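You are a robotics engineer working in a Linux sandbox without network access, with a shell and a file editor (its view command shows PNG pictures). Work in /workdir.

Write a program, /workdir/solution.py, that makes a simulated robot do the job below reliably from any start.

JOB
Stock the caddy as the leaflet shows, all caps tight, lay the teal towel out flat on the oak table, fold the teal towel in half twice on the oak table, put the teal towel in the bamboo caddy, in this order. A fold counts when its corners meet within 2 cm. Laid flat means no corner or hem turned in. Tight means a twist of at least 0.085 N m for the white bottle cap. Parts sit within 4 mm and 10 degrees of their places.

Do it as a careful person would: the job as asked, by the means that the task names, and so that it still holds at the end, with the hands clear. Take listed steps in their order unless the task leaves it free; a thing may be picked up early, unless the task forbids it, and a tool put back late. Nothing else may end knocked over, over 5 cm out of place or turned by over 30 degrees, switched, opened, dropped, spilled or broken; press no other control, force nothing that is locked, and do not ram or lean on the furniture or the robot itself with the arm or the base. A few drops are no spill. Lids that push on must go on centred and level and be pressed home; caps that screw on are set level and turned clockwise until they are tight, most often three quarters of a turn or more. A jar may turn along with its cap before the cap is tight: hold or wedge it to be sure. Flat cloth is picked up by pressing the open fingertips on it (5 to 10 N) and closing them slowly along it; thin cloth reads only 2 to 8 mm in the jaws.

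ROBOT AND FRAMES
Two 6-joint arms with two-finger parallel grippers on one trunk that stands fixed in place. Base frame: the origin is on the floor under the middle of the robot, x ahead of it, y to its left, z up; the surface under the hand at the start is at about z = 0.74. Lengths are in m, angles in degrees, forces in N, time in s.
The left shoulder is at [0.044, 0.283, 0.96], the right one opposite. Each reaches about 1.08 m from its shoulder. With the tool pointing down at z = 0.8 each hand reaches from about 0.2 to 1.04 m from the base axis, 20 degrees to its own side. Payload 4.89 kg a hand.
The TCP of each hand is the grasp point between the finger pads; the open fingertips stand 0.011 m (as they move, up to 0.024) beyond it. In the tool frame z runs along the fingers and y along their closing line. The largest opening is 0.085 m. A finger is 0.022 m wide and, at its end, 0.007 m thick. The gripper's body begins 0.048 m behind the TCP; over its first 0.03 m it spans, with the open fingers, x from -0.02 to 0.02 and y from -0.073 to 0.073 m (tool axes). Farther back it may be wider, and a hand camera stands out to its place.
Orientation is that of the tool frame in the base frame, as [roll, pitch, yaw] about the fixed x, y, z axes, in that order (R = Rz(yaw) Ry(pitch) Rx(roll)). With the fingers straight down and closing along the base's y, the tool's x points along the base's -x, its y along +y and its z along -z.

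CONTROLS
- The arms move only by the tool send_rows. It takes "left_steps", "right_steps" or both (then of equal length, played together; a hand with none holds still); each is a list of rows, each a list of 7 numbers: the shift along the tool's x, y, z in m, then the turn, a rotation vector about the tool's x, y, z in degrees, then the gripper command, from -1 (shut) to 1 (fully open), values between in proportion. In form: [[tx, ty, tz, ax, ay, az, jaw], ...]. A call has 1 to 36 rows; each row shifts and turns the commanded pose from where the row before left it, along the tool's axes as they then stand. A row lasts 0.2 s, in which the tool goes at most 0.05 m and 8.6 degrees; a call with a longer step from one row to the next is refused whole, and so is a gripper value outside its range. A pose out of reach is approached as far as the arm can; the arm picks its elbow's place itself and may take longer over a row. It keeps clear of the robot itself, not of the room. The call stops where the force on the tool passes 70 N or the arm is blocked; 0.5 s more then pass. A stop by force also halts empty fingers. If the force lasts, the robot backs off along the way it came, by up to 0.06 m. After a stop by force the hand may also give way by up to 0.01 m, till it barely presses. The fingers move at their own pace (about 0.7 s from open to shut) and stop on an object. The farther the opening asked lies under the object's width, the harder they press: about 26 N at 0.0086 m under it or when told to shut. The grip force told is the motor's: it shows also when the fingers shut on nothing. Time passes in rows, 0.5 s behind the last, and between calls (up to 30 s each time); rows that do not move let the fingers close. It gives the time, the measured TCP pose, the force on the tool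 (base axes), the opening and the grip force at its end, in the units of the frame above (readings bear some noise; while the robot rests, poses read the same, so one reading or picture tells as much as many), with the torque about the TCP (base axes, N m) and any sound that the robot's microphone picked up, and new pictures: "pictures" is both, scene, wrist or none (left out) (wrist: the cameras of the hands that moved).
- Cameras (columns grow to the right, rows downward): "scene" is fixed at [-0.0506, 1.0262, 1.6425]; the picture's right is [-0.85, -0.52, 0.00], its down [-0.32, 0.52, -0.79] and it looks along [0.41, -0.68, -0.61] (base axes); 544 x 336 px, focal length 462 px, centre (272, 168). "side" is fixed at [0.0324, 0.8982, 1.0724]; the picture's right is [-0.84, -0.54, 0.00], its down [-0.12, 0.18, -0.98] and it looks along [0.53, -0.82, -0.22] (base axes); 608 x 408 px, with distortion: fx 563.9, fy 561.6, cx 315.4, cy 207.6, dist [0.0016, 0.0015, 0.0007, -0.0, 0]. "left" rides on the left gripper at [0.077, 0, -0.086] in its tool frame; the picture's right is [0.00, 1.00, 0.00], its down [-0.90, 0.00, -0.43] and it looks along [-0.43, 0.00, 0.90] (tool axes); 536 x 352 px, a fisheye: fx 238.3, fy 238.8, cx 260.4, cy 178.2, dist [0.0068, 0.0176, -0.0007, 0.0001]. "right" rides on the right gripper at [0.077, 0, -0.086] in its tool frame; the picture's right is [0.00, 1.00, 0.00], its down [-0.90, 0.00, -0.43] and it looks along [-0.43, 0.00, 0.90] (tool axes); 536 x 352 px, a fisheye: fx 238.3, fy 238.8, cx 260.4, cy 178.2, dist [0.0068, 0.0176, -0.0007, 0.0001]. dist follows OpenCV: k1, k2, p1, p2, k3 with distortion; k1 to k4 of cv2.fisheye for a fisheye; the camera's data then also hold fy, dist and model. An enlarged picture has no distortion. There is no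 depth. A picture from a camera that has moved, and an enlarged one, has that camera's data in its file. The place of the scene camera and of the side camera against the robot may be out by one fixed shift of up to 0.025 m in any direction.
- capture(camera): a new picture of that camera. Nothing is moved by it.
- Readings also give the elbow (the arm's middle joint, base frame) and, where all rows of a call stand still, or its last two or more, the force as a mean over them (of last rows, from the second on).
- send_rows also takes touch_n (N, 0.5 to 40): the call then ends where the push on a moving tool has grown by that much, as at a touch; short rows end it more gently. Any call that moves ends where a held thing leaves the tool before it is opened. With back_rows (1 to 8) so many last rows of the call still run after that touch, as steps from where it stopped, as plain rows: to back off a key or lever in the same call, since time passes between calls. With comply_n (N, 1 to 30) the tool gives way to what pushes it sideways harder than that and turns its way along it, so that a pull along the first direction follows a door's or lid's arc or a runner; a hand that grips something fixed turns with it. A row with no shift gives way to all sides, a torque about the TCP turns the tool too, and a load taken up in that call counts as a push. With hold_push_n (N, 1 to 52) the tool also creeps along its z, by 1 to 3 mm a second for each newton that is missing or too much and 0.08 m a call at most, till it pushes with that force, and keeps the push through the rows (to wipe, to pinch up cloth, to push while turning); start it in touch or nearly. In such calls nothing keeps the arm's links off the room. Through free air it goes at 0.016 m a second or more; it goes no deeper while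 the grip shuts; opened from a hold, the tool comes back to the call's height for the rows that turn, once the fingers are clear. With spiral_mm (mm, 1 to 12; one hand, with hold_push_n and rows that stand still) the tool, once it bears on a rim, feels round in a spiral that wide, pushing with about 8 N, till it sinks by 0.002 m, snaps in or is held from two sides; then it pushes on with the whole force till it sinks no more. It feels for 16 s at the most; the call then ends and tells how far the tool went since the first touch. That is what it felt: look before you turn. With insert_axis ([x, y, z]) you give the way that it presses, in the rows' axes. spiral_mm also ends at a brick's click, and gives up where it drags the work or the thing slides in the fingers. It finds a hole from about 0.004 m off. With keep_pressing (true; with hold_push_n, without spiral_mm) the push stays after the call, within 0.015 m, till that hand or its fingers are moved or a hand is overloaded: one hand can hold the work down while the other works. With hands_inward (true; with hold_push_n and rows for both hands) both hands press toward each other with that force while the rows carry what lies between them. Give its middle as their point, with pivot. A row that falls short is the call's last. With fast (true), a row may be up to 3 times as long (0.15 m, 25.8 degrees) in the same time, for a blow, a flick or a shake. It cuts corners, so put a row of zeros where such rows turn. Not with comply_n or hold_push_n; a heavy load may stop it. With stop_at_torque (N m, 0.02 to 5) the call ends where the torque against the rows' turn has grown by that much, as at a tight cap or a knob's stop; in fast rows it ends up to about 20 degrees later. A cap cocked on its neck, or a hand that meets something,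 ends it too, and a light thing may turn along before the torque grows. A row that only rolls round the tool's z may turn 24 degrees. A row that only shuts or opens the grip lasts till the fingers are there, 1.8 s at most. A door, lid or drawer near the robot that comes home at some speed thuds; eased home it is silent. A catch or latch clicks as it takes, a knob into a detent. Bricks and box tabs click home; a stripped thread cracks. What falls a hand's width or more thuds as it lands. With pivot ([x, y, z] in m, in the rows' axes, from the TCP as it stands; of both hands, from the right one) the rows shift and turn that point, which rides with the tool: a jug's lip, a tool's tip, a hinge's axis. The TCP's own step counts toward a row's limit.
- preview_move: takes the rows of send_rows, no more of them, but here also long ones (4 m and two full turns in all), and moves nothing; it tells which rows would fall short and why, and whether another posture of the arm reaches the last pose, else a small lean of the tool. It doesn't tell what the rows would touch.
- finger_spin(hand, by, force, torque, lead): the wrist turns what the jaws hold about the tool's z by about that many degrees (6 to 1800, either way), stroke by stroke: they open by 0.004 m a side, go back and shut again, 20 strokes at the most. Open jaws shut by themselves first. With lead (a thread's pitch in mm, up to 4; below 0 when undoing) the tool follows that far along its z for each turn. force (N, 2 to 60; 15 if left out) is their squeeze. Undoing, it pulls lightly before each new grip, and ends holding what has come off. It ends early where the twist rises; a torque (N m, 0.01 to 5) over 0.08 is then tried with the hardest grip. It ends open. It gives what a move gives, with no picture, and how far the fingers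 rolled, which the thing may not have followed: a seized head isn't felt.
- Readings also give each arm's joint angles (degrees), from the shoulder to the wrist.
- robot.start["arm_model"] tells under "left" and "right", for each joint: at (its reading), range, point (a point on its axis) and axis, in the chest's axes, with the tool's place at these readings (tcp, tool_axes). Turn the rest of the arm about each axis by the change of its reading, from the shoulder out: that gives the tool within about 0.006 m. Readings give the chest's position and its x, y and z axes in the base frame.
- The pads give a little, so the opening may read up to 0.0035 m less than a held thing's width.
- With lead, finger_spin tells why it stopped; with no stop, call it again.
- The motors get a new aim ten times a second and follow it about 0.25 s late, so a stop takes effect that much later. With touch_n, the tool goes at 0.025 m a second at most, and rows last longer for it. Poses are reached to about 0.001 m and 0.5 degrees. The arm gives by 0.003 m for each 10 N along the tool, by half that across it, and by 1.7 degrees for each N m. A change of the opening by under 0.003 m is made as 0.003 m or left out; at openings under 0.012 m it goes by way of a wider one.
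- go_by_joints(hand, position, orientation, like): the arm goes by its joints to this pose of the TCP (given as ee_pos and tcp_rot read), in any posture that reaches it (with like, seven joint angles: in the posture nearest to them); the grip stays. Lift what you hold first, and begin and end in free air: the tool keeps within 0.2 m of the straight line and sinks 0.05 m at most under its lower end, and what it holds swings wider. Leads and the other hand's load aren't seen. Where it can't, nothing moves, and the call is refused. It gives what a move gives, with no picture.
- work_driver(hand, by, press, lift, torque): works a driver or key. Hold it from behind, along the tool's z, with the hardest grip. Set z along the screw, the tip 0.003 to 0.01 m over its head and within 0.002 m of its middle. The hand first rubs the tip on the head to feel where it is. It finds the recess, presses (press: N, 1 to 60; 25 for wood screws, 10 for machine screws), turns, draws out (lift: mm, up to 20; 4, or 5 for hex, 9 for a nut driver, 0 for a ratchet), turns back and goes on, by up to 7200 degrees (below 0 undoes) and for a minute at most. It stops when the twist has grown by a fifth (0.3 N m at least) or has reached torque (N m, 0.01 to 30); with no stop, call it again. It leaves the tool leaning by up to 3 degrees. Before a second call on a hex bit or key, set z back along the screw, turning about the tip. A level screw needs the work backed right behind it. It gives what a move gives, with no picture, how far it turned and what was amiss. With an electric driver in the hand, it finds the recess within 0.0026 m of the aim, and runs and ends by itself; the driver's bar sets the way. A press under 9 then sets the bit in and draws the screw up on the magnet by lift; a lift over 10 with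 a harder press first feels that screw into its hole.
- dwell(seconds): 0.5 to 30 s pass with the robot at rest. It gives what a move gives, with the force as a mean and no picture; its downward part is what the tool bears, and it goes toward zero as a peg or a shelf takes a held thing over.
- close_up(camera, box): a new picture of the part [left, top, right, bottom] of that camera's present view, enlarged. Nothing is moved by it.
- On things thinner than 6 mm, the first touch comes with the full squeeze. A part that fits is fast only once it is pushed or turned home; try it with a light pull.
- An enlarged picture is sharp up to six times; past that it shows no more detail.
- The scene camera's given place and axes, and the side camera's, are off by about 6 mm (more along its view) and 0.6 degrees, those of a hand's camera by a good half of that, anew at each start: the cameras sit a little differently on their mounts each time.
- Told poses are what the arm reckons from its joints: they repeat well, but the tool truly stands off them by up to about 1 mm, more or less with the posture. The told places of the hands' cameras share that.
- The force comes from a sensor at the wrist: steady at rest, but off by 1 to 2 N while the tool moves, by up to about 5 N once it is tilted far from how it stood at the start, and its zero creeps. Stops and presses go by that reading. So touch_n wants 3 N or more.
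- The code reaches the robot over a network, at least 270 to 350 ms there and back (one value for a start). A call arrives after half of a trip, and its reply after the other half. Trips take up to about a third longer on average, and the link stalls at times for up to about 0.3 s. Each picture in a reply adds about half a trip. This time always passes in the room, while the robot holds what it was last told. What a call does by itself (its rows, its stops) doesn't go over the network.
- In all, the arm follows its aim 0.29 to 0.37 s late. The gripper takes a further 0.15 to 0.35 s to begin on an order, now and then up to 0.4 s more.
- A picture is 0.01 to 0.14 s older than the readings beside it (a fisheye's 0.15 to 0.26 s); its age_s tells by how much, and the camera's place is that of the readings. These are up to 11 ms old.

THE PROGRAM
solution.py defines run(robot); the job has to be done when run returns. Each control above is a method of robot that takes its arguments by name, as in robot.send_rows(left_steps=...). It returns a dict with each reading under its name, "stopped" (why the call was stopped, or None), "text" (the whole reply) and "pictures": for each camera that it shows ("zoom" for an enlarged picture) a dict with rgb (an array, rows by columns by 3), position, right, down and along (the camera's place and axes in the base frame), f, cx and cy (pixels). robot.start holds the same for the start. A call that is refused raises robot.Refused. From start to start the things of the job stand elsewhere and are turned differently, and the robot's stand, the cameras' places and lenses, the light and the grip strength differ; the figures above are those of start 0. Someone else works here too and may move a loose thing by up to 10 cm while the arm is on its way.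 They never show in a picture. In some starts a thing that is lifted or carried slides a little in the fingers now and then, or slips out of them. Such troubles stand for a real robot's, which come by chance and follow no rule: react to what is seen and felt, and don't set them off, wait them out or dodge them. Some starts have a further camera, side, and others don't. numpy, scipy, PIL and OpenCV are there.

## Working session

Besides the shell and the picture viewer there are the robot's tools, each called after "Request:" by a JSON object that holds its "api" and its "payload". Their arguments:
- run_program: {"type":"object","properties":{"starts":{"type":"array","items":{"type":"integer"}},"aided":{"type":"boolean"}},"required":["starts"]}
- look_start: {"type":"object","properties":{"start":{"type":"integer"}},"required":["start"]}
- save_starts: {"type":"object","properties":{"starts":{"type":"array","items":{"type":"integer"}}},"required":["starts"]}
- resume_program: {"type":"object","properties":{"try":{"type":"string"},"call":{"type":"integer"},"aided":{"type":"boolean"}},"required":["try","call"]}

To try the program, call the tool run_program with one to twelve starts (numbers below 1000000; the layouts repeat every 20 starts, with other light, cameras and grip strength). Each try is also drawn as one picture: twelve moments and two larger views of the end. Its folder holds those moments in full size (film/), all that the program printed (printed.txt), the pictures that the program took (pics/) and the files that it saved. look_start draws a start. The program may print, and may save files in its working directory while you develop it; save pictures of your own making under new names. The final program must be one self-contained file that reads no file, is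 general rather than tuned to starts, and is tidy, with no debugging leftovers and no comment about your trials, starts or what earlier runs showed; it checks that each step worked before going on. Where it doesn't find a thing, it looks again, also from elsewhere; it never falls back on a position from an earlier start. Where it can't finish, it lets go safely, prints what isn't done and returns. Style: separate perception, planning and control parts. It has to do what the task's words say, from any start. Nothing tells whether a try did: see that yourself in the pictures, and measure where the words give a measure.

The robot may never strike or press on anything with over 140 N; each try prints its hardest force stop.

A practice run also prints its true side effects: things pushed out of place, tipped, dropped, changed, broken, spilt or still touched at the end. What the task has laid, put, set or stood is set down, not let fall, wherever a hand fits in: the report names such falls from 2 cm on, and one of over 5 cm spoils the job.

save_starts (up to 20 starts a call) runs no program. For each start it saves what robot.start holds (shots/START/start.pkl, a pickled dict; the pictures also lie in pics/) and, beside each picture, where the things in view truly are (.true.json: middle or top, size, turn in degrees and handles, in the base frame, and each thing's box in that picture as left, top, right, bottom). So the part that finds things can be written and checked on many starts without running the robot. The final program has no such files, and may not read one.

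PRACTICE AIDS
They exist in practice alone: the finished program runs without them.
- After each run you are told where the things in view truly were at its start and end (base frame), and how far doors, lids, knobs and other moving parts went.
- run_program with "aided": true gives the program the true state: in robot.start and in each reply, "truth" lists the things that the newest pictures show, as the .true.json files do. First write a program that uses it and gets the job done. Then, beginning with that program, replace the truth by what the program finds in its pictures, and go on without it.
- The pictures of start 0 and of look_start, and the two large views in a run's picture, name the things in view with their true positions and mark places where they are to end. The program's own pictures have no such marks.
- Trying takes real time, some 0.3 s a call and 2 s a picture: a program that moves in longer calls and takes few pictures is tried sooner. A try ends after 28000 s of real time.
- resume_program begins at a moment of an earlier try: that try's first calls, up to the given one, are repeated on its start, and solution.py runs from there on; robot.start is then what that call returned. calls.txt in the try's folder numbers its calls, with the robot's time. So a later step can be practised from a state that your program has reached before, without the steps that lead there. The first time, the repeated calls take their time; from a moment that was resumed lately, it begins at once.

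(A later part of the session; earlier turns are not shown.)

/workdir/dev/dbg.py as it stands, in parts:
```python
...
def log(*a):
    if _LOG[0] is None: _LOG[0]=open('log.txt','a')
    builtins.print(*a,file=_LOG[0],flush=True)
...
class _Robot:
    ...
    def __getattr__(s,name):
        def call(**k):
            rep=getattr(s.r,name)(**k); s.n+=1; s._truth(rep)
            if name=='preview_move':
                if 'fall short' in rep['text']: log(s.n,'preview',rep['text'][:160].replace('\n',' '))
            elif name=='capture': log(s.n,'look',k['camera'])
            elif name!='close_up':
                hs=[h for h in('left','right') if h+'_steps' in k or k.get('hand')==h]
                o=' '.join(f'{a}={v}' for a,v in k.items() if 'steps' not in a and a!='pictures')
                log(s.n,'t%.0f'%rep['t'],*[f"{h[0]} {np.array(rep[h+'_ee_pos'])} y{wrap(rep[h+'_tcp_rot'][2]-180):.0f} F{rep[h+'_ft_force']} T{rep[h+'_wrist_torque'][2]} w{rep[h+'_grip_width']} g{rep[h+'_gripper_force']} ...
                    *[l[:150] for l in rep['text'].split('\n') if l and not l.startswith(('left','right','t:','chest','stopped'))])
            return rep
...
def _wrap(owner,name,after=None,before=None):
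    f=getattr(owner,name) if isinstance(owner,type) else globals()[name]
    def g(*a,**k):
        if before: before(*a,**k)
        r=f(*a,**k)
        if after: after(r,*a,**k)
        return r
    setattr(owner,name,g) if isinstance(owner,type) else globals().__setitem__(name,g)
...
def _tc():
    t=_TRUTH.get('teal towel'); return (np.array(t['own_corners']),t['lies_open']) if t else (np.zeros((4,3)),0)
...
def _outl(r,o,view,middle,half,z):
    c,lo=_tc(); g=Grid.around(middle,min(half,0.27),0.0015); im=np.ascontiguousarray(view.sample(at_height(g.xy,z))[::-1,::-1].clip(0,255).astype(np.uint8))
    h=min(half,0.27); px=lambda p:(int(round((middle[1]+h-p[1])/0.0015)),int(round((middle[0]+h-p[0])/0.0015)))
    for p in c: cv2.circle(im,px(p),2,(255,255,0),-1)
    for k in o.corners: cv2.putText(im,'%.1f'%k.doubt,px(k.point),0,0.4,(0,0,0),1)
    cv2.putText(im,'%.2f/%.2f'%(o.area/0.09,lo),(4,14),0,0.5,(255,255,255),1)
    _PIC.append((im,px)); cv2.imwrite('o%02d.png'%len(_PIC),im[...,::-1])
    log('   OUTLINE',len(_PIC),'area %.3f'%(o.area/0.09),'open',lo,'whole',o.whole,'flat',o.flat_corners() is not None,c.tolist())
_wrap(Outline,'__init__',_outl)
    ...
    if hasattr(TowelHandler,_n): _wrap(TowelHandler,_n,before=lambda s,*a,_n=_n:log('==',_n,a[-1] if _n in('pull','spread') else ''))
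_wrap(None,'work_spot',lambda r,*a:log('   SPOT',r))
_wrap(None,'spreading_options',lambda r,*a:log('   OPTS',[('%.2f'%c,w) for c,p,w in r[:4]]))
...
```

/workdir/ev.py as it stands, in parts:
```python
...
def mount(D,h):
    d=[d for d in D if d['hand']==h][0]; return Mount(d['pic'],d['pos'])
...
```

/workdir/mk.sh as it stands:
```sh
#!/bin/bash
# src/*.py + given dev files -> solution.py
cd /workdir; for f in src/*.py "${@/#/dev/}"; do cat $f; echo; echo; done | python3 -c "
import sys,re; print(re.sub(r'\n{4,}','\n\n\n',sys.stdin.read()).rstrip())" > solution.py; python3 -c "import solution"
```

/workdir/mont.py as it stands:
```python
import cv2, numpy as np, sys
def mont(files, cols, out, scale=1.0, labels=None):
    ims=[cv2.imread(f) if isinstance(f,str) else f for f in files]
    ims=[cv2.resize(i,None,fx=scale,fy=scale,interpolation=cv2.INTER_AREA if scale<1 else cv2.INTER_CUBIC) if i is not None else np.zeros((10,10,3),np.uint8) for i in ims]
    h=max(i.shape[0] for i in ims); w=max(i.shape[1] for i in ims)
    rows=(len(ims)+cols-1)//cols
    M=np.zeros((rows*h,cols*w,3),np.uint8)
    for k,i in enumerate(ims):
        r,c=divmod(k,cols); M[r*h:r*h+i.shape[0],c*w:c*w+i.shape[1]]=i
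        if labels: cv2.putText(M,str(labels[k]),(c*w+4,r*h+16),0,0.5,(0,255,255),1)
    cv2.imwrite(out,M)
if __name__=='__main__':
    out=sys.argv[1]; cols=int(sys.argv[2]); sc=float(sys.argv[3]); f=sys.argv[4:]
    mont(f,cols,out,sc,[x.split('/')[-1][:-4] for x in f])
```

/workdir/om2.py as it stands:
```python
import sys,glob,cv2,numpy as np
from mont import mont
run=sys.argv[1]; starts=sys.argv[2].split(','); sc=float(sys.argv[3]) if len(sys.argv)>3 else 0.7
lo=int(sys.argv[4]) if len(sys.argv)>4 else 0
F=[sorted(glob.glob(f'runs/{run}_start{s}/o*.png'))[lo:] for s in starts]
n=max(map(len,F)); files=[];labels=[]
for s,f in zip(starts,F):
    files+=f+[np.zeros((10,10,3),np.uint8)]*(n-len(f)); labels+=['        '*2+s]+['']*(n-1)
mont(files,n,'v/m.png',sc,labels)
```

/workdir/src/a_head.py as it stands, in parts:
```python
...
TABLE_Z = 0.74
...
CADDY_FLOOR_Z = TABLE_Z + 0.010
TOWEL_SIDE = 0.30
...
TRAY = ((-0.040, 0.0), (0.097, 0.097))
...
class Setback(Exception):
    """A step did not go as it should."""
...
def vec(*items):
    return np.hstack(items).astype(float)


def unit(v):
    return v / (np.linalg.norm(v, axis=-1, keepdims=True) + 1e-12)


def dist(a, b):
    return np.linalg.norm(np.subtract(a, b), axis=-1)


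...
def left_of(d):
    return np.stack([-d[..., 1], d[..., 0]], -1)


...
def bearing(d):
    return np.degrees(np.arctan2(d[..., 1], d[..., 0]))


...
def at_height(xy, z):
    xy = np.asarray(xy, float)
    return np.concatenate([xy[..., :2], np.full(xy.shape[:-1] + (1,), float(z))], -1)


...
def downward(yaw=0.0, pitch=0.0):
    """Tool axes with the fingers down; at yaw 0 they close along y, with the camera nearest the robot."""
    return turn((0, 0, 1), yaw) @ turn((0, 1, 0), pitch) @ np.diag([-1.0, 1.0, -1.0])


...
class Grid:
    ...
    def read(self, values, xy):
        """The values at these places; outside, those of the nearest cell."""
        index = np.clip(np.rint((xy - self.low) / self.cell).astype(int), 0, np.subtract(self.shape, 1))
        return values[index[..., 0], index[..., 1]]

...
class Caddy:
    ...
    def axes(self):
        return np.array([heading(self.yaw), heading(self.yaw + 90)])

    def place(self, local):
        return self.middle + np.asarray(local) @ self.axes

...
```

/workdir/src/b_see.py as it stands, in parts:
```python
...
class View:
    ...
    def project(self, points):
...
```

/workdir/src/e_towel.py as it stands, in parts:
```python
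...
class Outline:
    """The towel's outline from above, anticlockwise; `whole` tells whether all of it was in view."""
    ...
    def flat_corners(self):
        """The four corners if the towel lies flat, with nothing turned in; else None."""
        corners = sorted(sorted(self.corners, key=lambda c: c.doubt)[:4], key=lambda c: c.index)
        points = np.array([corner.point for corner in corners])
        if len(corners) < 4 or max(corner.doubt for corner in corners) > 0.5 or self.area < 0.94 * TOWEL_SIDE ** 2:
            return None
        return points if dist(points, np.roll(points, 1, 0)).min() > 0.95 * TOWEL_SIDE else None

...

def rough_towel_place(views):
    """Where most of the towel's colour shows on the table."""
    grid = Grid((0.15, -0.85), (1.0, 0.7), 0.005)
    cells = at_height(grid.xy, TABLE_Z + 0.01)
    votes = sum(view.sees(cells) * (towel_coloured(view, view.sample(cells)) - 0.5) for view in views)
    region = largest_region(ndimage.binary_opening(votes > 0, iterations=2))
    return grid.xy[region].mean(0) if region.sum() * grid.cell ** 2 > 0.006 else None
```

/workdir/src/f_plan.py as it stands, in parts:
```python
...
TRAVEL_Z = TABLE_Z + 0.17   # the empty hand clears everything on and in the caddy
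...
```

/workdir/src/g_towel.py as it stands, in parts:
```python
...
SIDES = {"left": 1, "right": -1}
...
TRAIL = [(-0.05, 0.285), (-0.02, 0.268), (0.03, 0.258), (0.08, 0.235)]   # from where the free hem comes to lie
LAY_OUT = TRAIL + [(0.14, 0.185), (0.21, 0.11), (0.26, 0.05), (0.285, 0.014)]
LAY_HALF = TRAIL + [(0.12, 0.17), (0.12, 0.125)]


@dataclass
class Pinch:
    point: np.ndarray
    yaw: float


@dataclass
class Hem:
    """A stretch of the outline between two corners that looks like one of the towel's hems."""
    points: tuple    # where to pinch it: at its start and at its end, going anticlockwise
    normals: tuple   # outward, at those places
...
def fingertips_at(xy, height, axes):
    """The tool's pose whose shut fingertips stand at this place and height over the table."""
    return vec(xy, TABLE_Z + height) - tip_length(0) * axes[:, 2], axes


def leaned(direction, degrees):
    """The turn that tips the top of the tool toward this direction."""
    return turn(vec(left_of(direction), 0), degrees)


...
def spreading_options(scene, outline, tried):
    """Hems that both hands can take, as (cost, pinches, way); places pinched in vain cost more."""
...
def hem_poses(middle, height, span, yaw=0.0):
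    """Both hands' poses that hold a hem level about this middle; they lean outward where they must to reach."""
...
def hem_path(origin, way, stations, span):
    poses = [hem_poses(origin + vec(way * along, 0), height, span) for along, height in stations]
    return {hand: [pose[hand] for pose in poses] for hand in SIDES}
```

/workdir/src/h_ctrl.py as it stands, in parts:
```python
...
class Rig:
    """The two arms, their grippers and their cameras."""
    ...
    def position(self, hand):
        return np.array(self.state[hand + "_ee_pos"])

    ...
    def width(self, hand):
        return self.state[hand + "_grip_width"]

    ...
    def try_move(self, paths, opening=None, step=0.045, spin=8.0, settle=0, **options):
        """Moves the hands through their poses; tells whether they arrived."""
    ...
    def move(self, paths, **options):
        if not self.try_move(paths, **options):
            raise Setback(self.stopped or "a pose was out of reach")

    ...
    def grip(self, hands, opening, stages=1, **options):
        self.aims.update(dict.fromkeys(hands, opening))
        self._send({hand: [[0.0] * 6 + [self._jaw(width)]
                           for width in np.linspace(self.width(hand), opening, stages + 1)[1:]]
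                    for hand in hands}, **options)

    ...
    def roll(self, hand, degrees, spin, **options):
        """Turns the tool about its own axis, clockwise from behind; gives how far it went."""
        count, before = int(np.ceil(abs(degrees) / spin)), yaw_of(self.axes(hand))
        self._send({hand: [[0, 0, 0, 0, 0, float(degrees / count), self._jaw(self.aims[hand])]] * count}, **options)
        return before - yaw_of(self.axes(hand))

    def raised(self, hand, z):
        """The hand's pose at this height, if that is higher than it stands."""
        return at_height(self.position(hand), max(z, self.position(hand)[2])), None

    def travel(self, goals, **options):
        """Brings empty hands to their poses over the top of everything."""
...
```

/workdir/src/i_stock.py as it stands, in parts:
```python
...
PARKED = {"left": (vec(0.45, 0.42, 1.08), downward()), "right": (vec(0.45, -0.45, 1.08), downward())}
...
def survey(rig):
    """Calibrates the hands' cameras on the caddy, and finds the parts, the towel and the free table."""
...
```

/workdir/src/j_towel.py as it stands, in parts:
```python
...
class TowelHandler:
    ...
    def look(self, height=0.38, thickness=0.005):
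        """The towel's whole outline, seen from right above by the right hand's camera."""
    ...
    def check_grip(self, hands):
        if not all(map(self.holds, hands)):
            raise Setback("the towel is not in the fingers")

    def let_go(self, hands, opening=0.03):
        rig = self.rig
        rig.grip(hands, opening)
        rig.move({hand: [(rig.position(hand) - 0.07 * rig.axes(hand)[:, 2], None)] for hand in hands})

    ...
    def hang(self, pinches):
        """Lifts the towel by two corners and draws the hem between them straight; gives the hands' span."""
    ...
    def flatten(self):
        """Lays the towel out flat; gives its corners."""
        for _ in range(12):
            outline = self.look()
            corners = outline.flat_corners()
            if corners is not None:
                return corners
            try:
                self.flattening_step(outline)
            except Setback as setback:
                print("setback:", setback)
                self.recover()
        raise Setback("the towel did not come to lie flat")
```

```bash
cd /workdir
python3 - <<'E'
import re
p='src/e_towel.py'; s=open(p).read()
s=s.replace('''def rough_towel_place(views):''','''def corner_near(view, expected, outward, z):
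    """The corner of the cloth that sticks out farthest this way, near where one is expected."""
    corners = [corner.point for corner in Outline(view, expected, 0.07, z).corners
               if dist(corner.point, expected) < 0.05]
    if not corners:
        raise Setback("a corner of the towel is not where it should be")
    return max(corners, key=lambda point: point @ outward)


def rough_towel_place(views):''')
open(p,'w').write(s)
p='src/g_towel.py'; s=open(p).read()
s=s.replace('''LAY_HALF = TRAIL + [(0.12, 0.17), (0.12, 0.125)]
''','''LAY_HALF = TRAIL + [(0.12, 0.17), (0.12, 0.125)]

# The outer layer of the second fold falls short of the inner one; a skew in the first fold shares that out.
FIRST_FOLD_SKEW = 0.010
FIRST_FOLD_INSET = 0.030    # of the fingertips from the lower hem, as they set the upper one down
END_INSET = 0.032           # of the second fold's pinch from the strip's end
SECOND_FOLD_INSET = 0.060
# The second fold's arc: (share of the way, height of the fingertips, lean of the tool).
ARC_UP = [(0.06, 0.025, 0), (0.18, 0.055, 5), (0.38, 0.10, 20)]
ARC_DOWN = [(0.58, 0.115, 35), (0.8, 0.08, 50), (1.0, 0.03, 50)]
# The folded towel's way into the tray: (distance from the tray's middle, height over its floor).
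INTO_TRAY = [(-0.05, 0.13), (-0.05, 0.10), (-0.02, 0.085), (0.015, 0.062), (0.04, 0.04)]
''')
s+='''

def landing_path(left, right, span):
    """Both hands' ways that set the held hem down on the one with these corners."""
    along = unit(left - right)
    inward, middle = -left_of(along), (left + right) / 2 + FIRST_FOLD_SKEW * along
    stations = [(0.07, 0.09), (FIRST_FOLD_INSET + 0.02, 0.045), (FIRST_FOLD_INSET, 0.014)]
    poses = [hem_poses(middle + inset * inward, height, span, bearing(inward)) for inset, height in stations]
    return {hand: [pose[hand] for pose in poses] for hand in SIDES}


def arc_path(start, end, stations):
    way = unit(end - start)
    return [fingertips_at(start + share * (end - start), height, leaned(way, lean) @ downward(bearing(way) - 90))
            for share, height, lean in stations]


def bundle_pinch(box):
    """Where to take the twice folded towel: toward its loose corners, closing along the second fold's way."""
    way = unit(box[0] + box[1] - box[2] - box[3])
    return Pinch(box[1] - 0.05 * way - 0.053 * left_of(way), bearing(way) - 90)


def tray_path(caddy):
    """Poses that lay the hanging bundle down in the tray, its open side away from the pockets."""
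    rise = CADDY_FLOOR_Z - TABLE_Z
    return [fingertips_at(caddy.place(TRAY[0] + vec(-0.022, along)), rise + height, downward(caddy.yaw))
            for along, height in INTO_TRAY]
'''
open(p,'w').write(s)
p='src/j_towel.py'; s=open(p).read()
s+='''
    # ---- folding

    def fold_first(self, outline):
        """Lifts the near hem, lays the far half down and brings the near hem back over it."""
        rig = self.rig
        pinches = next((pinches for _, pinches, way in spreading_options(self.scene, outline, []) if way < 0), None)
        if pinches is None:
            raise Setback("the towel's near hem cannot be pinched")
        span = self.hang(pinches)
        free_hem = self.spot - vec(0.10, 0)
        rig.move(hem_path(free_hem, 1, [(TRAIL[0][0], 0.31)] + LAY_HALF, span), step=0.02, settle=1)
        self.check_grip(SIDES)
        left, right = (corner_near(rig.look(hand), free_hem + vec(0, side * TOWEL_SIDE / 2), vec(-1, side),
                                   TABLE_Z + 0.004) for hand, side in SIDES.items())
        rig.move(landing_path(left, right, span), step=0.015)
        self.check_grip(SIDES)
        self.let_go(SIDES)
        self.place = free_hem + vec(TOWEL_SIDE / 4, 0)
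        return self.look(0.24, 0.01)

    def fold_second(self, outline):
        """Takes both layers at the strip's right end and turns that half over onto the other."""
        rig = self.rig
        box = outline.box(vec(0, 1))
        end = box[:2].mean(0)
        way = unit(end - box[2:].mean(0))
        start = box[2:].mean(0) + END_INSET * way
        rig.travel({"left": PARKED["left"]})
        self.pinch({"right": Pinch(start, bearing(way) - 90)}, opening=0.045, push=9)
        if rig.width("right") < 0.0055:
            raise Setback("the fingers took only one layer")
        rig.move({"right": arc_path(start, end - (SECOND_FOLD_INSET + 0.016) * way, ARC_UP)}, step=0.02, settle=1)
        view = rig.look("right")
        end = np.mean([corner_near(view, corner - 0.016 * way, unit(corner - end) + way, TABLE_Z + 0.01)
                       for corner in box[:2]], axis=0)
        rig.move({"right": arc_path(start, end - SECOND_FOLD_INSET * way, ARC_DOWN)}, step=0.015)
        self.check_grip(["right"])
        self.let_go(["right"], opening=0.025)
        self.place = end - TOWEL_SIDE / 4 * way
        return self.look(0.2, 0.02)

    # ---- putting it in the caddy

    def stow(self, outline):
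        rig = self.rig
        pinch = bundle_pinch(outline.box(vec(0, 1)))
        rig.travel({"left": (vec(0.45, 0.62, 1.08), downward())})
        self.pinch({"right": pinch}, opening=0.07, push=16)
        if rig.width("right") < 0.013:
            raise Setback("the fingers did not take all four layers")
        path = tray_path(self.scene.caddy)
        high = TABLE_Z + 0.27
        rig.move({"right": [rig.raised("right", high), (at_height(path[0][0], high), path[0][1])]}, step=0.025)
        self.check_grip(["right"])
        rig.move({"right": path}, step=0.015)
        back = -0.012 * self.scene.caddy.axes[1]
        rig.try_move({"right": [(rig.position("right") + vec(back, -0.04), None)]}, touch_n=6)
        rig.grip(["right"], 0.08, stages=8, hold_push_n=7)
        rig.move({"right": [rig.raised("right", TRAVEL_Z + 0.03)]}, step=0.025)
        self.place = self.scene.caddy.place(TRAY[0])
        return Outline(rig.look("right"), self.place, 0.2, CADDY_FLOOR_Z + 0.02)
'''
s=s.replace('''        """Lays the towel out flat; gives its corners."""
        for _ in range(12):
            outline = self.look()
            corners = outline.flat_corners()
            if corners is not None:
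                return corners
''','''        """Lays the towel out flat; gives its outline."""
        for _ in range(12):
            outline = self.look()
            if outline.flat_corners() is not None:
                return outline
''')
open(p,'w').write(s)
E
cat > dev/run_fold.py <<'E'
def run(robot):
    rig = Rig(robot)
    scene = survey(rig)
    T = TowelHandler(rig, scene)
    T.stow(T.fold_second(T.fold_first(T.flatten())))
E
grep -n "def box" -A16 src/e_towel.py | head -5
```

```text
74:    def box(self, toward):
75-        """The corners of a folded towel, where lines along its four sides meet, anticlockwise.
76-
77-        The side from the first to the second corner faces most nearly the given way.
78-        """
```

```bash
cd /workdir && python3 - <<'E'
p='dev/dbg.py'; s=open(p).read()
s=s.replace('''_wrap(None,'work_spot\'''','''def _spread(c): return max(dist(a[:2],b[:2]) for a in c for b in c)
def _f1(r,s,*a):
    c,_=_tc(); o=np.argsort(-c[:,1]); L,R=c[o[:2]],c[o[2:]]; L=L[np.argsort(L[:,2])]; R=R[np.argsort(R[:,2])]; b=r.box(vec(0,1))
    log('   FOLD1 top-bottom L',((L[1]-L[0])*1000).round(),'R',((R[1]-R[0])*1000).round(),'box',(dist(b,np.roll(b,-1,0))*1000).round(),'area %.3f'%(r.area/0.09)); _zoom(s,b,'f1')
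def _f2(r,s,*a,tag='FOLD2'):
    c,_=_tc(); c=c[np.argsort(c[:,2])]; b=r.box(vec(0,1)); way=unit(b[0]+b[1]-b[2]-b[3]) if tag=='FOLD2' else s.scene.caddy.axes[1]
    log('  ',tag,'spread %.0f'%(1000*_spread(c)),'rel(across,along,z)',(np.c_[(c[1:,:2]-c[0,:2])@np.array([-left_of(way),way]).T,c[1:,2]-c[0,2]]*1000).round().astype(int).tolist(),'z0',c[0,2],'box',(dist(b,np.roll(b,-1,0))*1000).round(),'area %.3f'%(r.area/0.09),
        *(['mid',((b.mean(0)-s.scene.caddy.place(TRAY[0]))@s.scene.caddy.axes.T*1000).round()] if tag!='FOLD2' else [])); _zoom(s,b,tag)
def _zoom(s,b,tag):
    v=_LAST[0]; p=v.project(at_height(b,TABLE_Z+0.015)); lo=np.maximum(p.min(0)-15,0); hi=np.minimum(p.max(0)+15,(535,351))
    try: z=s.rig.robot.close_up(camera='right',box=[int(x) for x in(*lo,*hi)])['pictures']['zoom']
    except Exception as e: log('zoom',e); return
    cv2.imwrite('z%s_%d.png'%(tag,len(_PIC)),z['rgb'][...,::-1]); _VIEWS.append((s.rig.robot.n,'zoom'+tag,z,v.tool_pos,v.tool_rot,v.opening,v.mount.lever,v.mount.error.copy(),list(_TRUTH.values())))
_LAST=[None]
_wrap(Rig,'look',lambda r,*a:_LAST.__setitem__(0,r))
_wrap(TowelHandler,'fold_first',_f1); _wrap(TowelHandler,'fold_second',_f2); _wrap(TowelHandler,'stow',lambda r,s,*a:_f2(r,s,tag='STOW'))
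_wrap(None,'corner_near',lambda r,v,e,*a:log('   CORNER',r,'vs expected',((r-e)*1000).round(),'vs true',min((((r-c[:2])*1000).round().tolist() for c in _tc()[0]),key=np.linalg.norm)))
_wrap(None,'work_spot\'''')
open(p,'w').write(s)
E
./mk.sh run_fold.py dbg.py; cat > st.sh <<'E'
#!/bin/bash
# st.sh RUN pattern width
for d in runs/$1_start*; do echo "${d#*_start}: $(grep -c '== spread\|== pull' $d/log.txt) moves"; grep -E "${2:-FOLD|STOW|PRINT|Error}" $d/log.txt | sed -E 's/ +/ /g' | cut -c1-${3:-200}; done
E
chmod +x st.sh
```

```text
(no output)
```

Request:
{"api": "run_program", "payload": {"starts": [30,31,32,33,34,35,36,37,38,39], "aided": true}}

```text
start 30: the program ran to its end; ended at 338 s after 123 calls; force stops 1, the hardest at 75 N; side effects: none; picture: runs/031_start30/film.png
truly, at the start (base frame, m): micellar water bottle middle [0.477, 0.394, 0.791], turned -102.0 degrees; cotton pad jar middle [0.715, -0.067, 0.773], turned -40.0 degrees; face brush middle [0.787, 0.24, 0.787], turned 161.0 degrees; white bottle cap middle [0.631, 0.264, 0.749], turned 10.0 degrees; bamboo jar lid middle [0.547, 0.319, 0.747], turned -6.0 degrees; brush cover middle [0.766, 0.176, 0.753], turned -117.0 degrees; teal towel middle [0.674, -0.472, 0.761], its own corners [[0.691, -0.409, 0.743], [0.708, -0.527, 0.743], [0.641, -0.582, 0.796], [0.631, -0.37, 0.743]], 35% lying open; oak table top [0.738, -0.02, 0.74], turned -90.0 degrees; bamboo caddy top [0.538, 0.125, 0.75], turned -90.0 degrees; bamboo caddy middle [0.578, 0.125, 0.756], turned -90.0 degrees; dust cover middle [0.703, 0.495, 0.745], turned -90.0 degrees; purple colour pan middle [0.623, 0.495, 0.745], turned -90.0 degrees; orange colour pan middle [0.543, 0.495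, 0.745], turned -90.0 degrees; leaflet middle [0.953, 0.094, 0.873], turned -93.0 degrees; dust cover middle [0.703, 0.57, 0.745], turned -90.0 degrees; pink colour pan middle [0.623, 0.57, 0.745], turned -90.0 degrees
truly, at the end (base frame, m): micellar water bottle middle [0.477, 0.394, 0.791], turned -102.0 degrees; cotton pad jar middle [0.707, -0.057, 0.773], turned -42.0 degrees; face brush middle [0.787, 0.24, 0.787], turned 161.0 degrees; white bottle cap middle [0.631, 0.264, 0.749], turned 10.0 degrees; bamboo jar lid middle [0.547, 0.319, 0.747], turned -6.0 degrees; brush cover middle [0.766, 0.176, 0.753], turned -117.0 degrees; teal towel middle [0.537, 0.131, 0.765], its own corners [[0.467, 0.199, 0.753], [0.477, 0.189, 0.771], [0.457, 0.184, 0.763], [0.468, 0.204, 0.763]], 25% lying open; oak table top [0.738, -0.02, 0.74], turned -90.0 degrees; bamboo caddy top [0.538, 0.125, 0.75], turned -90.0 degrees; bamboo caddy middle [0.578, 0.125, 0.756], turned -90.0 degrees; dust cover middle [0.468, 0.57, 0.745], turned -90.0 degrees; red colour pan middle [0.543, 0.57, 0.745], turned -90.0 degrees; dust cover middle [0.468, 0.495, 0.745], turned -90.0 degrees; purple travel pot middle [0.543, 0.755, 0.756], turned -90.0 degrees; orange colour pan middle [0.543, 0.495, 0.745], turned -90.0 degrees; black balm pot middle [0.623, 0.66, 0.756], turned -90.0 degrees
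setback: stopped in row 35 (left hand): the force on the tool passed its limit at 75 N (the readings are from after the stop); the commanded pose is now the measured one

start 31: the program ran to its end; ended at 244 s after 94 calls; force stops 0; side effects: none; picture: runs/031_start31/film.png
truly, at the start (base frame, m): micellar water bottle middle [0.474, 0.37, 0.791], turned 86.0 degrees; cotton pad jar middle [0.372, 0.32, 0.773], turned -80.0 degrees; face brush middle [0.755, 0.228, 0.787], turned 85.0 degrees; white bottle cap middle [0.563, 0.289, 0.749], turned 32.0 degrees; bamboo jar lid middle [0.717, 0.29, 0.747], turned -88.0 degrees; brush cover middle [0.752, -0.005, 0.753], turned 151.0 degrees; teal towel middle [0.632, -0.411, 0.758], its own corners [[0.645, -0.332, 0.743], [0.68, -0.452, 0.742], [0.623, -0.578, 0.744], [0.536, -0.317, 0.743]], 41% lying open; oak table top [0.688, -0.02, 0.74], turned -90.0 degrees; bamboo caddy top [0.488, 0.125, 0.75], turned -90.0 degrees; bamboo caddy middle [0.528, 0.125, 0.756], turned -90.0 degrees; purple colour pan middle [0.573, 0.495, 0.745], turned -90.0 degrees; dust cover middle [0.653, 0.495, 0.745], turned -90.0 degrees; leaflet middle [0.916, 0.097, 0.873], turned -90.0 degrees; orange colour pan middle [0.493, 0.495, 0.745], turned -90.0 degrees; dust cover middle [0.418, 0.495, 0.745], turned -90.0 degrees; pink colour pan middle [0.573, 0.57, 0.745], turned -90.0 degrees
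truly, at the end (base frame, m): micellar water bottle middle [0.474, 0.37, 0.791], turned 86.0 degrees; cotton pad jar middle [0.372, 0.32, 0.773], turned -80.0 degrees; face brush middle [0.755, 0.228, 0.787], turned 85.0 degrees; white bottle cap middle [0.563, 0.289, 0.749], turned 32.0 degrees; bamboo jar lid middle [0.717, 0.29, 0.747], turned -88.0 degrees; brush cover middle [0.752, -0.005, 0.753], turned 151.0 degrees; teal towel middle [0.489, 0.125, 0.765], its own corners [[0.421, 0.194, 0.753], [0.43, 0.173, 0.78], [0.404, 0.172, 0.762], [0.407, 0.184, 0.755]], 27% lying open; oak table top [0.688, -0.02, 0.74], turned -90.0 degrees; bamboo caddy top [0.488, 0.125, 0.75], turned -90.0 degrees; bamboo caddy middle [0.528, 0.125, 0.756], turned -90.0 degrees; red colour pan middle [0.493, 0.57, 0.745], turned -90.0 degrees; dust cover middle [0.418, 0.57, 0.745], turned -90.0 degrees; black balm pot middle [0.573, 0.66, 0.756], turned -90.0 degrees; purple travel pot middle [0.493, 0.755, 0.756], turned -90.0 degrees; orange colour pan middle [0.493, 0.495, 0.745], turned -90.0 degrees; pink colour pan middle [0.573, 0.57, 0.745], turned -90.0 degrees

start 32: the program ran to its end; ended at 232 s after 89 calls; force stops 0; side effects: spa towel is still touched; picture: runs/031_start32/film.png
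truly, at the start (base frame, m): micellar water bottle middle [0.43, 0.517, 0.791], turned 133.0 degrees; cotton pad jar middle [0.286, 0.494, 0.773], turned 103.0 degrees; face brush middle [0.352, 0.486, 0.787], turned -170.0 degrees; white bottle cap middle [0.605, 0.467, 0.749], turned -53.0 degrees; bamboo jar lid middle [0.601, 0.276, 0.747], turned 114.0 degrees; brush cover middle [0.508, 0.451, 0.753], turned -149.0 degrees; teal towel middle [0.49, -0.3, 0.758], its own corners [[0.51, -0.215, 0.743], [0.539, -0.342, 0.742], [0.477, -0.433, 0.785], [0.399, -0.198, 0.743]], 40% lying open; oak table top [0.538, 0.13, 0.74], turned -90.0 degrees; bamboo caddy top [0.338, 0.275, 0.75], turned -90.0 degrees; bamboo caddy middle [0.378, 0.275, 0.756], turned -90.0 degrees; leaflet middle [0.767, 0.248, 0.873], turned -87.0 degrees; dust cover middle [0.503, 0.645, 0.745], turned -90.0 degrees; purple colour pan middle [0.423, 0.645, 0.745], turned -90.0 degrees; orange colour pan middle [0.343, 0.645, 0.745], turned -90.0 degrees; dust cover middle [0.503, 0.72, 0.745], turned -90.0 degrees; pink colour pan middle [0.423, 0.72, 0.745], turned -90.0 degrees
truly, at the end (base frame, m): micellar water bottle middle [0.43, 0.517, 0.791], turned 133.0 degrees; cotton pad jar middle [0.286, 0.494, 0.773], turned 103.0 degrees; face brush middle [0.352, 0.486, 0.787], turned -170.0 degrees; white bottle cap middle [0.605, 0.467, 0.749], turned -53.0 degrees; bamboo jar lid middle [0.601, 0.276, 0.747], turned 114.0 degrees; brush cover middle [0.508, 0.451, 0.753], turned -149.0 degrees; teal towel middle [0.344, 0.247, 0.808], its own corners [[0.289, 0.278, 0.812], [0.299, 0.264, 0.847], [0.265, 0.265, 0.863], [0.286, 0.29, 0.823]], 15% lying open; oak table top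 [0.538, 0.13, 0.74], turned -90.0 degrees; bamboo caddy top [0.338, 0.275, 0.75], turned -90.0 degrees; bamboo caddy middle [0.378, 0.275, 0.756], turned -90.0 degrees; purple colour pan middle [0.423, 0.645, 0.745], turned -90.0 degrees; dust cover middle [0.503, 0.645, 0.745], turned -90.0 degrees; pink colour pan middle [0.423, 0.72, 0.745], turned -90.0 degrees; orange colour pan middle [0.343, 0.645, 0.745], turned -90.0 degrees; dust cover middle [0.503, 0.72, 0.745], turned -90.0 degrees; red colour pan middle [0.343, 0.72, 0.745], turned -90.0 degrees
e 1797, in g
    r=f(*a,**k)
  File "solution.py", line 1752, in stow
    rig.move({"right": path}, step=0.015)
    ~~~~~~~~^^^^^^^^^^^^^^^^^^^^^^^^^^^^^
  File "solution.py", line 1102, in move
    raise Setback(self.stopped or "a pose was out of reach")
<run_path>.Setback: a pose was out of reach

start 33: the program ran to its end; ended at 242 s after 97 calls; force stops 0; side effects: none; picture: runs/031_start33/film.png
truly, at the start (base frame, m): micellar water bottle middle [0.375, 0.412, 0.791], turned -90.0 degrees; cotton pad jar middle [0.524, 0.446, 0.773], turned -149.0 degrees; face brush middle [0.66, 0.207, 0.787], turned -68.0 degrees; white bottle cap middle [0.715, 0.348, 0.749], turned -73.0 degrees; bamboo jar lid middle [0.685, 0.417, 0.747], turned 91.0 degrees; brush cover middle [0.727, 0.283, 0.753], turned 7.0 degrees; teal towel middle [0.599, -0.371, 0.759], its own corners [[0.597, -0.296, 0.743], [0.652, -0.407, 0.742], [0.651, -0.484, 0.782], [0.472, -0.309, 0.744]], 37% lying open; oak table top [0.638, 0.08, 0.74], turned -90.0 degrees; bamboo caddy top [0.438, 0.225, 0.75], turned -90.0 degrees; bamboo caddy middle [0.478, 0.225, 0.756], turned -90.0 degrees; leaflet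 middle [0.86, 0.273, 0.873], turned -91.0 degrees; purple colour pan middle [0.523, 0.595, 0.745], turned -90.0 degrees; orange colour pan middle [0.443, 0.595, 0.745], turned -90.0 degrees; dust cover middle [0.603, 0.595, 0.745], turned -90.0 degrees
truly, at the end (base frame, m): micellar water bottle middle [0.375, 0.412, 0.791], turned -90.0 degrees; cotton pad jar middle [0.524, 0.446, 0.773], turned -149.0 degrees; face brush middle [0.66, 0.207, 0.787], turned -68.0 degrees; white bottle cap middle [0.715, 0.348, 0.749], turned -73.0 degrees; bamboo jar lid middle [0.685, 0.417, 0.747], turned 91.0 degrees; brush cover middle [0.727, 0.283, 0.753], turned 7.0 degrees; teal towel middle [0.438, 0.227, 0.766], its own corners [[0.375, 0.29, 0.753], [0.388, 0.289, 0.771], [0.356, 0.265, 0.773], [0.383, 0.29, 0.758]], 24% lying open; oak table top [0.638, 0.08, 0.74], turned -90.0 degrees; bamboo caddy top [0.438, 0.225, 0.75], turned -90.0 degrees; bamboo caddy middle [0.478, 0.225, 0.756], turned -90.0 degrees; orange colour pan middle [0.443, 0.595, 0.745], turned -90.0 degrees; red colour pan middle [0.443, 0.67, 0.745], turned -90.0 degrees; purple colour pan middle [0.523, 0.595, 0.745], turned -90.0 degrees; pink colour pan middle [0.523, 0.67, 0.745], turned -90.0 degrees; dust cover middle [0.368, 0.595, 0.745], turned -90.0 degrees; dust cover middle [0.368, 0.67, 0.745], turned -90.0 degrees

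start 34: the program ran to its end; ended at 151 s after 58 calls; force stops 0; side effects: spa towel is still touched; picture: runs/031_start34/film.png
truly, at the start (base frame, m): micellar water bottle middle [0.379, 0.349, 0.791], turned 95.0 degrees; cotton pad jar middle [0.282, 0.269, 0.773], turned 152.0 degrees; face brush middle [0.611, 0.207, 0.787], turned -147.0 degrees; white bottle cap middle [0.292, 0.395, 0.749], turned 94.0 degrees; bamboo jar lid middle [0.508, 0.289, 0.747], turned 109.0 degrees; brush cover middle [0.609, 0.079, 0.753], turned -39.0 degrees; teal towel middle [0.465, -0.381, 0.759], its own corners [[0.485, -0.31, 0.743], [0.504, -0.431, 0.743], [0.42, -0.526, 0.744], [0.418, -0.266, 0.743]], 38% lying open; oak table top [0.538, -0.02, 0.74], turned -90.0 degrees; bamboo caddy top [0.431, 0.007, 0.75], turned 16.0 degrees; leaflet middle [0.767, 0.12, 0.873], turned -90.0 degrees; bamboo caddy middle [0.42, 0.046, 0.756], turned 16.0 degrees; yellow dish middle [0.573, -0.67, 0.751], turned -90.0 degrees; pink shorts middle [0.752, -0.709, 0.776], its own corners (two of the hem, then the upper outer ends) [[0.706, -0.699, 0.744], [0.715, -0.829, 0.744], [0.82, -0.828, 0.748], [0.845, -0.679, 0.745]], the middle of its top edge [0.772, -0.785, 0.744], 18% lying open; dust cover middle [0.503, 0.495, 0.745], turned -90.0 degrees; laundry basket middle [0.758, -0.73, 0.782], turned -90.0 degrees
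truly, at the end (base frame, m): micellar water bottle middle [0.379, 0.349, 0.791], turned 95.0 degrees; cotton pad jar middle [0.282, 0.269, 0.773], turned 152.0 degrees; face brush middle [0.611, 0.207, 0.787], turned -147.0 degrees; white bottle cap middle [0.292, 0.395, 0.749], turned 94.0 degrees; bamboo jar lid middle [0.508, 0.289, 0.747], turned 109.0 degrees; brush cover middle [0.609, 0.079, 0.753], turned -39.0 degrees; teal towel middle [0.481, -0.376, 0.748], its own corners [[0.406, -0.236, 0.743], [0.45, -0.523, 0.743], [0.458, -0.515, 0.754], [0.411, -0.23, 0.748]], 46% lying open; oak table top [0.538, -0.02, 0.74], turned -90.0 degrees; bamboo caddy top [0.431, 0.007, 0.75], turned 16.0 degrees; yellow dish middle [0.573, -0.67, 0.751], turned -90.0 degrees; hair claw middle [0.418, -0.68, 0.792], turned -20.0 degrees; folded purple shorts middle [0.361, -0.748, 0.748], turned -91.0 degrees; cream pot middle [0.308, -0.69, 0.785], turned -90.0 degrees; folded blue shorts middle [0.369, -0.745, 0.764], turned -89.0 degrees; purple colour pan middle [0.423, 0.495, 0.745], turned -90.0 degrees; dust cover middle [0.503, 0.495, 0.745], turned -90.0 degrees
~~~~~~~~~~~^^^^^^^^^^^^^^^^^^^^^^^^^^^
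  File "solution.py", line 1797, in g
    r=f(*a,**k)
  File "solution.py", line 1797, in g
    r=f(*a,**k)
  File "solution.py", line 1728, in fold_second
    raise Setback("the fingers took only one layer")
<run_path>.Setback: the fingers took only one layer

start 35: the program ran to its end; ended at 231 s after 94 calls; force stops 0; side effects: none; picture: runs/031_start35/film.png
truly, at the start (base frame, m): micellar water bottle middle [0.344, 0.355, 0.791], turned 87.0 degrees; cotton pad jar middle [0.586, 0.43, 0.773], turned 80.0 degrees; face brush middle [0.656, 0.234, 0.787], turned 137.0 degrees; white bottle cap middle [0.465, 0.397, 0.749], turned 44.0 degrees; bamboo jar lid middle [0.653, 0.322, 0.747], turned 17.0 degrees; brush cover middle [0.582, 0.327, 0.753], turned -1.0 degrees; teal towel middle [0.551, -0.411, 0.761], its own corners [[0.591, -0.33, 0.743], [0.6, -0.451, 0.743], [0.568, -0.542, 0.792], [0.451, -0.325, 0.743]], 36% lying open; oak table top [0.588, 0.03, 0.74], turned -90.0 degrees; bamboo caddy top [0.388, 0.175, 0.75], turned -90.0 degrees; bamboo caddy middle [0.428, 0.175, 0.756], turned -90.0 degrees; leaflet middle [0.811, 0.18, 0.873], turned -92.0 degrees; purple colour pan middle [0.473, 0.545, 0.745], turned -90.0 degrees; dust cover middle [0.553, 0.545, 0.745], turned -90.0 degrees; orange colour pan middle [0.393, 0.545, 0.745], turned -90.0 degrees; hair claw middle [0.468, -0.63, 0.792], turned -20.0 degrees
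truly, at the end (base frame, m): micellar water bottle middle [0.344, 0.355, 0.791], turned 87.0 degrees; cotton pad jar middle [0.586, 0.43, 0.773], turned 80.0 degrees; face brush middle [0.656, 0.234, 0.787], turned 137.0 degrees; white bottle cap middle [0.465, 0.397, 0.749], turned 44.0 degrees; bamboo jar lid middle [0.653, 0.322, 0.747], turned 17.0 degrees; brush cover middle [0.582, 0.327, 0.753], turned -1.0 degrees; teal towel middle [0.389, 0.177, 0.765], its own corners [[0.311, 0.213, 0.753], [0.342, 0.244, 0.779], [0.325, 0.242, 0.792], [0.319, 0.236, 0.753]], 25% lying open; oak table top [0.588, 0.03, 0.74], turned -90.0 degrees; bamboo caddy top [0.388, 0.175, 0.75], turned -90.0 degrees; bamboo caddy middle [0.428, 0.175, 0.756], turned -90.0 degrees; pink colour pan middle [0.473, 0.62, 0.745], turned -90.0 degrees; red colour pan middle [0.393, 0.62, 0.745], turned -90.0 degrees; black balm pot middle [0.473, 0.71, 0.756], turned -90.0 degrees; purple colour pan middle [0.473, 0.545, 0.745], turned -90.0 degrees; orange colour pan middle [0.393, 0.545, 0.745], turned -90.0 degrees; dust cover middle [0.553, 0.62, 0.745], turned -90.0 degrees

start 36: the program ran to its end; ended at 242 s after 95 calls; force stops 0; side effects: none; picture: runs/031_start36/film.png
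truly, at the start (base frame, m): micellar water bottle middle [0.365, 0.393, 0.791], turned -43.0 degrees; cotton pad jar middle [0.574, 0.368, 0.773], turned 98.0 degrees; face brush middle [0.553, 0.283, 0.787], turned -174.0 degrees; white bottle cap middle [0.444, 0.284, 0.749], turned 5.0 degrees; bamboo jar lid middle [0.628, 0.152, 0.747], turned 105.0 degrees; brush cover middle [0.468, 0.335, 0.753], turned -158.0 degrees; teal towel middle [0.568, -0.451, 0.758], its own corners [[0.582, -0.362, 0.743], [0.615, -0.49, 0.742], [0.572, -0.587, 0.782], [0.477, -0.356, 0.743]], 39% lying open; oak table top [0.588, -0.02, 0.74], turned -90.0 degrees; bamboo caddy top [0.388, 0.125, 0.75], turned -90.0 degrees; bamboo caddy middle [0.428, 0.125, 0.756], turned -90.0 degrees; leaflet middle [0.811, 0.065, 0.873], turned -92.0 degrees; dust cover middle [0.553, 0.495, 0.745], turned -90.0 degrees; purple colour pan middle [0.473, 0.495, 0.745], turned -90.0 degrees
truly, at the end (base frame, m): micellar water bottle middle [0.365, 0.393, 0.791], turned -43.0 degrees; cotton pad jar middle [0.574, 0.368, 0.773], turned 98.0 degrees; face brush middle [0.553, 0.283, 0.787], turned -174.0 degrees; white bottle cap middle [0.444, 0.284, 0.749], turned 5.0 degrees; bamboo jar lid middle [0.628, 0.152, 0.747], turned 105.0 degrees; brush cover middle [0.468, 0.335, 0.753], turned -158.0 degrees; teal towel middle [0.38, 0.128, 0.767], its own corners [[0.309, 0.188, 0.753], [0.314, 0.168, 0.783], [0.31, 0.18, 0.766], [0.296, 0.188, 0.76]], 24% lying open; oak table top [0.588, -0.02, 0.74], turned -90.0 degrees; bamboo caddy top [0.388, 0.125, 0.75], turned -90.0 degrees; bamboo caddy middle [0.428, 0.125, 0.756], turned -90.0 degrees; black balm pot middle [0.473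, 0.66, 0.756], turned -90.0 degrees; pink colour pan middle [0.473, 0.57, 0.745], turned -90.0 degrees; red colour pan middle [0.393, 0.57, 0.745], turned -90.0 degrees; dust cover middle [0.553, 0.57, 0.745], turned -90.0 degrees; purple travel pot middle [0.393, 0.755, 0.756], turned -90.0 degrees; purple colour pan middle [0.473, 0.495, 0.745], turned -90.0 degrees

start 37: the program ran to its end; ended at 328 s after 132 calls; force stops 0; side effects: none; picture: runs/031_start37/film.png
truly, at the start (base frame, m): micellar water bottle middle [0.257, 0.282, 0.791], turned 112.0 degrees; cotton pad jar middle [0.365, 0.334, 0.773], turned 167.0 degrees; face brush middle [0.621, 0.024, 0.787], turned -167.0 degrees; white bottle cap middle [0.614, 0.223, 0.749], turned 100.0 degrees; bamboo jar lid middle [0.606, 0.364, 0.747], turned 9.0 degrees; brush cover middle [0.612, 0.087, 0.753], turned -84.0 degrees; teal towel middle [0.463, -0.459, 0.759], its own corners [[0.498, -0.397, 0.743], [0.487, -0.521, 0.742], [0.44, -0.585, 0.776], [0.422, -0.372, 0.743]], 38% lying open; oak table top [0.538, -0.02, 0.74], turned -90.0 degrees; bamboo caddy top [0.433, 0.007, 0.75], turned 8.0 degrees; leaflet middle [0.767, 0.12, 0.873], turned -90.0 degrees; bamboo caddy middle [0.427, 0.047, 0.756], turned 8.0 degrees; dust cover middle [0.503, 0.495, 0.745], turned -90.0 degrees; purple colour pan middle [0.423, 0.495, 0.745], turned -90.0 degrees
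truly, at the end (base frame, m): micellar water bottle middle [0.257, 0.282, 0.791], turned 112.0 degrees; cotton pad jar middle [0.365, 0.334, 0.773], turned 167.0 degrees; face brush middle [0.621, 0.024, 0.787], turned -167.0 degrees; white bottle cap middle [0.614, 0.223, 0.749], turned 100.0 degrees; bamboo jar lid middle [0.606, 0.364, 0.747], turned 9.0 degrees; brush cover middle [0.612, 0.087, 0.753], turned -84.0 degrees; teal towel middle [0.426, 0.001, 0.765], its own corners [[0.368, -0.072, 0.753], [0.373, -0.055, 0.773], [0.371, -0.076, 0.777], [0.354, -0.074, 0.757]], 26% lying open; oak table top [0.538, -0.02, 0.74], turned -90.0 degrees; bamboo caddy top [0.433, 0.007, 0.75], turned 9.0 degrees; bamboo caddy middle [0.427, 0.047, 0.756], turned 9.0 degrees; leaflet middle [0.677, 0.66, 0.873], turned -90.0 degrees; dust cover middle [0.503, 0.495, 0.745], turned -90.0 degrees; orange colour pan middle [0.343, 0.495, 0.745], turned -90.0 degrees; leaflet middle [0.767, 0.12, 0.873], turned -90.0 degrees; dust cover middle [0.268, 0.495, 0.745], turned -90.0 degrees
setback: the towel is not in the fingers

start 38: the program ran to its end; ended at 304 s after 119 calls; force stops 0; side effects: none; picture: runs/031_start38/film.png
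truly, at the start (base frame, m): micellar water bottle middle [0.407, 0.377, 0.791], turned -91.0 degrees; cotton pad jar middle [0.54, 0.512, 0.773], turned -172.0 degrees; face brush middle [0.66, 0.055, 0.787], turned 75.0 degrees; white bottle cap middle [0.328, 0.431, 0.749], turned 76.0 degrees; bamboo jar lid middle [0.534, 0.404, 0.747], turned -107.0 degrees; brush cover middle [0.661, 0.369, 0.753], turned -18.0 degrees; teal towel middle [0.627, -0.331, 0.759], its own corners [[0.651, -0.245, 0.743], [0.668, -0.375, 0.743], [0.604, -0.476, 0.776], [0.591, -0.246, 0.743]], 36% lying open; oak table top [0.638, 0.08, 0.74], turned -90.0 degrees; bamboo caddy top [0.438, 0.225, 0.75], turned -90.0 degrees; leaflet middle [0.864, 0.228, 0.873], turned -90.0 degrees; bamboo caddy middle [0.478, 0.225, 0.756], turned -90.0 degrees; dust cover middle [0.603, 0.595, 0.745], turned -90.0 degrees; purple colour pan middle [0.523, 0.595, 0.745], turned -90.0 degrees; hair claw middle [0.518, -0.58, 0.792], turned -20.0 degrees
truly, at the end (base frame, m): micellar water bottle middle [0.407, 0.377, 0.791], turned -91.0 degrees; cotton pad jar middle [0.54, 0.512, 0.773], turned -172.0 degrees; face brush middle [0.66, 0.055, 0.787], turned 75.0 degrees; white bottle cap middle [0.328, 0.431, 0.749], turned 76.0 degrees; bamboo jar lid middle [0.534, 0.404, 0.747], turned -107.0 degrees; brush cover middle [0.661, 0.369, 0.753], turned -18.0 degrees; teal towel middle [0.438, 0.233, 0.764], its own corners [[0.367, 0.308, 0.753], [0.379, 0.286, 0.769], [0.354, 0.272, 0.76], [0.364, 0.303, 0.761]], 26% lying open; oak table top [0.638, 0.08, 0.74], turned -90.0 degrees; bamboo caddy top [0.438, 0.225, 0.75], turned -90.0 degrees; bamboo caddy middle [0.478, 0.225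, 0.756], turned -90.0 degrees; orange colour pan middle [0.443, 0.595, 0.745], turned -90.0 degrees; red colour pan middle [0.443, 0.67, 0.745], turned -90.0 degrees; purple colour pan middle [0.523, 0.595, 0.745], turned -90.0 degrees; pink colour pan middle [0.523, 0.67, 0.745], turned -90.0 degrees; dust cover middle [0.368, 0.595, 0.745], turned -90.0 degrees; dust cover middle [0.368, 0.67, 0.745], turned -90.0 degrees

start 39: the program ran to its end; ended at 264 s after 106 calls; force stops 0; side effects: none; picture: runs/031_start39/film.png
truly, at the start (base frame, m): micellar water bottle middle [0.303, 0.336, 0.791], turned 69.0 degrees; cotton pad jar middle [0.597, 0.365, 0.773], turned 28.0 degrees; face brush middle [0.663, 0.206, 0.787], turned -130.0 degrees; white bottle cap middle [0.346, 0.413, 0.749], turned -25.0 degrees; bamboo jar lid middle [0.473, 0.365, 0.747], turned 118.0 degrees; brush cover middle [0.657, 0.269, 0.753], turned -37.0 degrees; teal towel middle [0.551, -0.383, 0.76], its own corners [[0.572, -0.296, 0.743], [0.595, -0.427, 0.742], [0.55, -0.436, 0.779], [0.476, -0.276, 0.743]], 35% lying open; oak table top [0.588, 0.08, 0.74], turned -90.0 degrees; bamboo caddy top [0.501, 0.099, 0.75], turned 10.0 degrees; leaflet middle [0.817, 0.22, 0.873], turned -90.0 degrees; dust cover middle [0.553, 0.595, 0.745], turned -90.0 degrees; bamboo caddy middle [0.494, 0.138, 0.756], turned 10.0 degrees; purple colour pan middle [0.473, 0.595, 0.745], turned -90.0 degrees; orange colour pan middle [0.393, 0.595, 0.745], turned -90.0 degrees; dust cover middle [0.553, 0.67, 0.745], turned -90.0 degrees; pink colour pan middle [0.473, 0.67, 0.745], turned -90.0 degrees
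truly, at the end (base frame, m): micellar water bottle middle [0.303, 0.336, 0.791], turned 69.0 degrees; cotton pad jar middle [0.597, 0.365, 0.773], turned 28.0 degrees; face brush middle [0.663, 0.206, 0.787], turned -130.0 degrees; white bottle cap middle [0.346, 0.413, 0.749], turned -25.0 degrees; bamboo jar lid middle [0.473, 0.365, 0.747], turned 118.0 degrees; brush cover middle [0.657, 0.269, 0.753], turned -37.0 degrees; teal towel middle [0.512, 0.094, 0.765], its own corners [[0.458, 0.025, 0.754], [0.461, 0.027, 0.783], [0.47, 0.003, 0.784], [0.443, 0.017, 0.763]], 25% lying open; oak table top [0.588, 0.08, 0.74], turned -90.0 degrees; bamboo caddy top [0.501, 0.099, 0.75], turned 10.0 degrees; bamboo caddy middle [0.494, 0.138, 0.756], turned 10.0 degrees; purple colour pan middle [0.473, 0.595, 0.745], turned -90.0 degrees; pink colour pan middle [0.473, 0.67, 0.745], turned -90.0 degrees; orange colour pan middle [0.393, 0.595, 0.745], turned -90.0 degrees; red colour pan middle [0.393, 0.67, 0.745], turned -90.0 degrees; dust cover middle [0.553, 0.595, 0.745], turned -90.0 degrees; dust cover middle [0.553, 0.67, 0.745], turned -90.0 degrees
```

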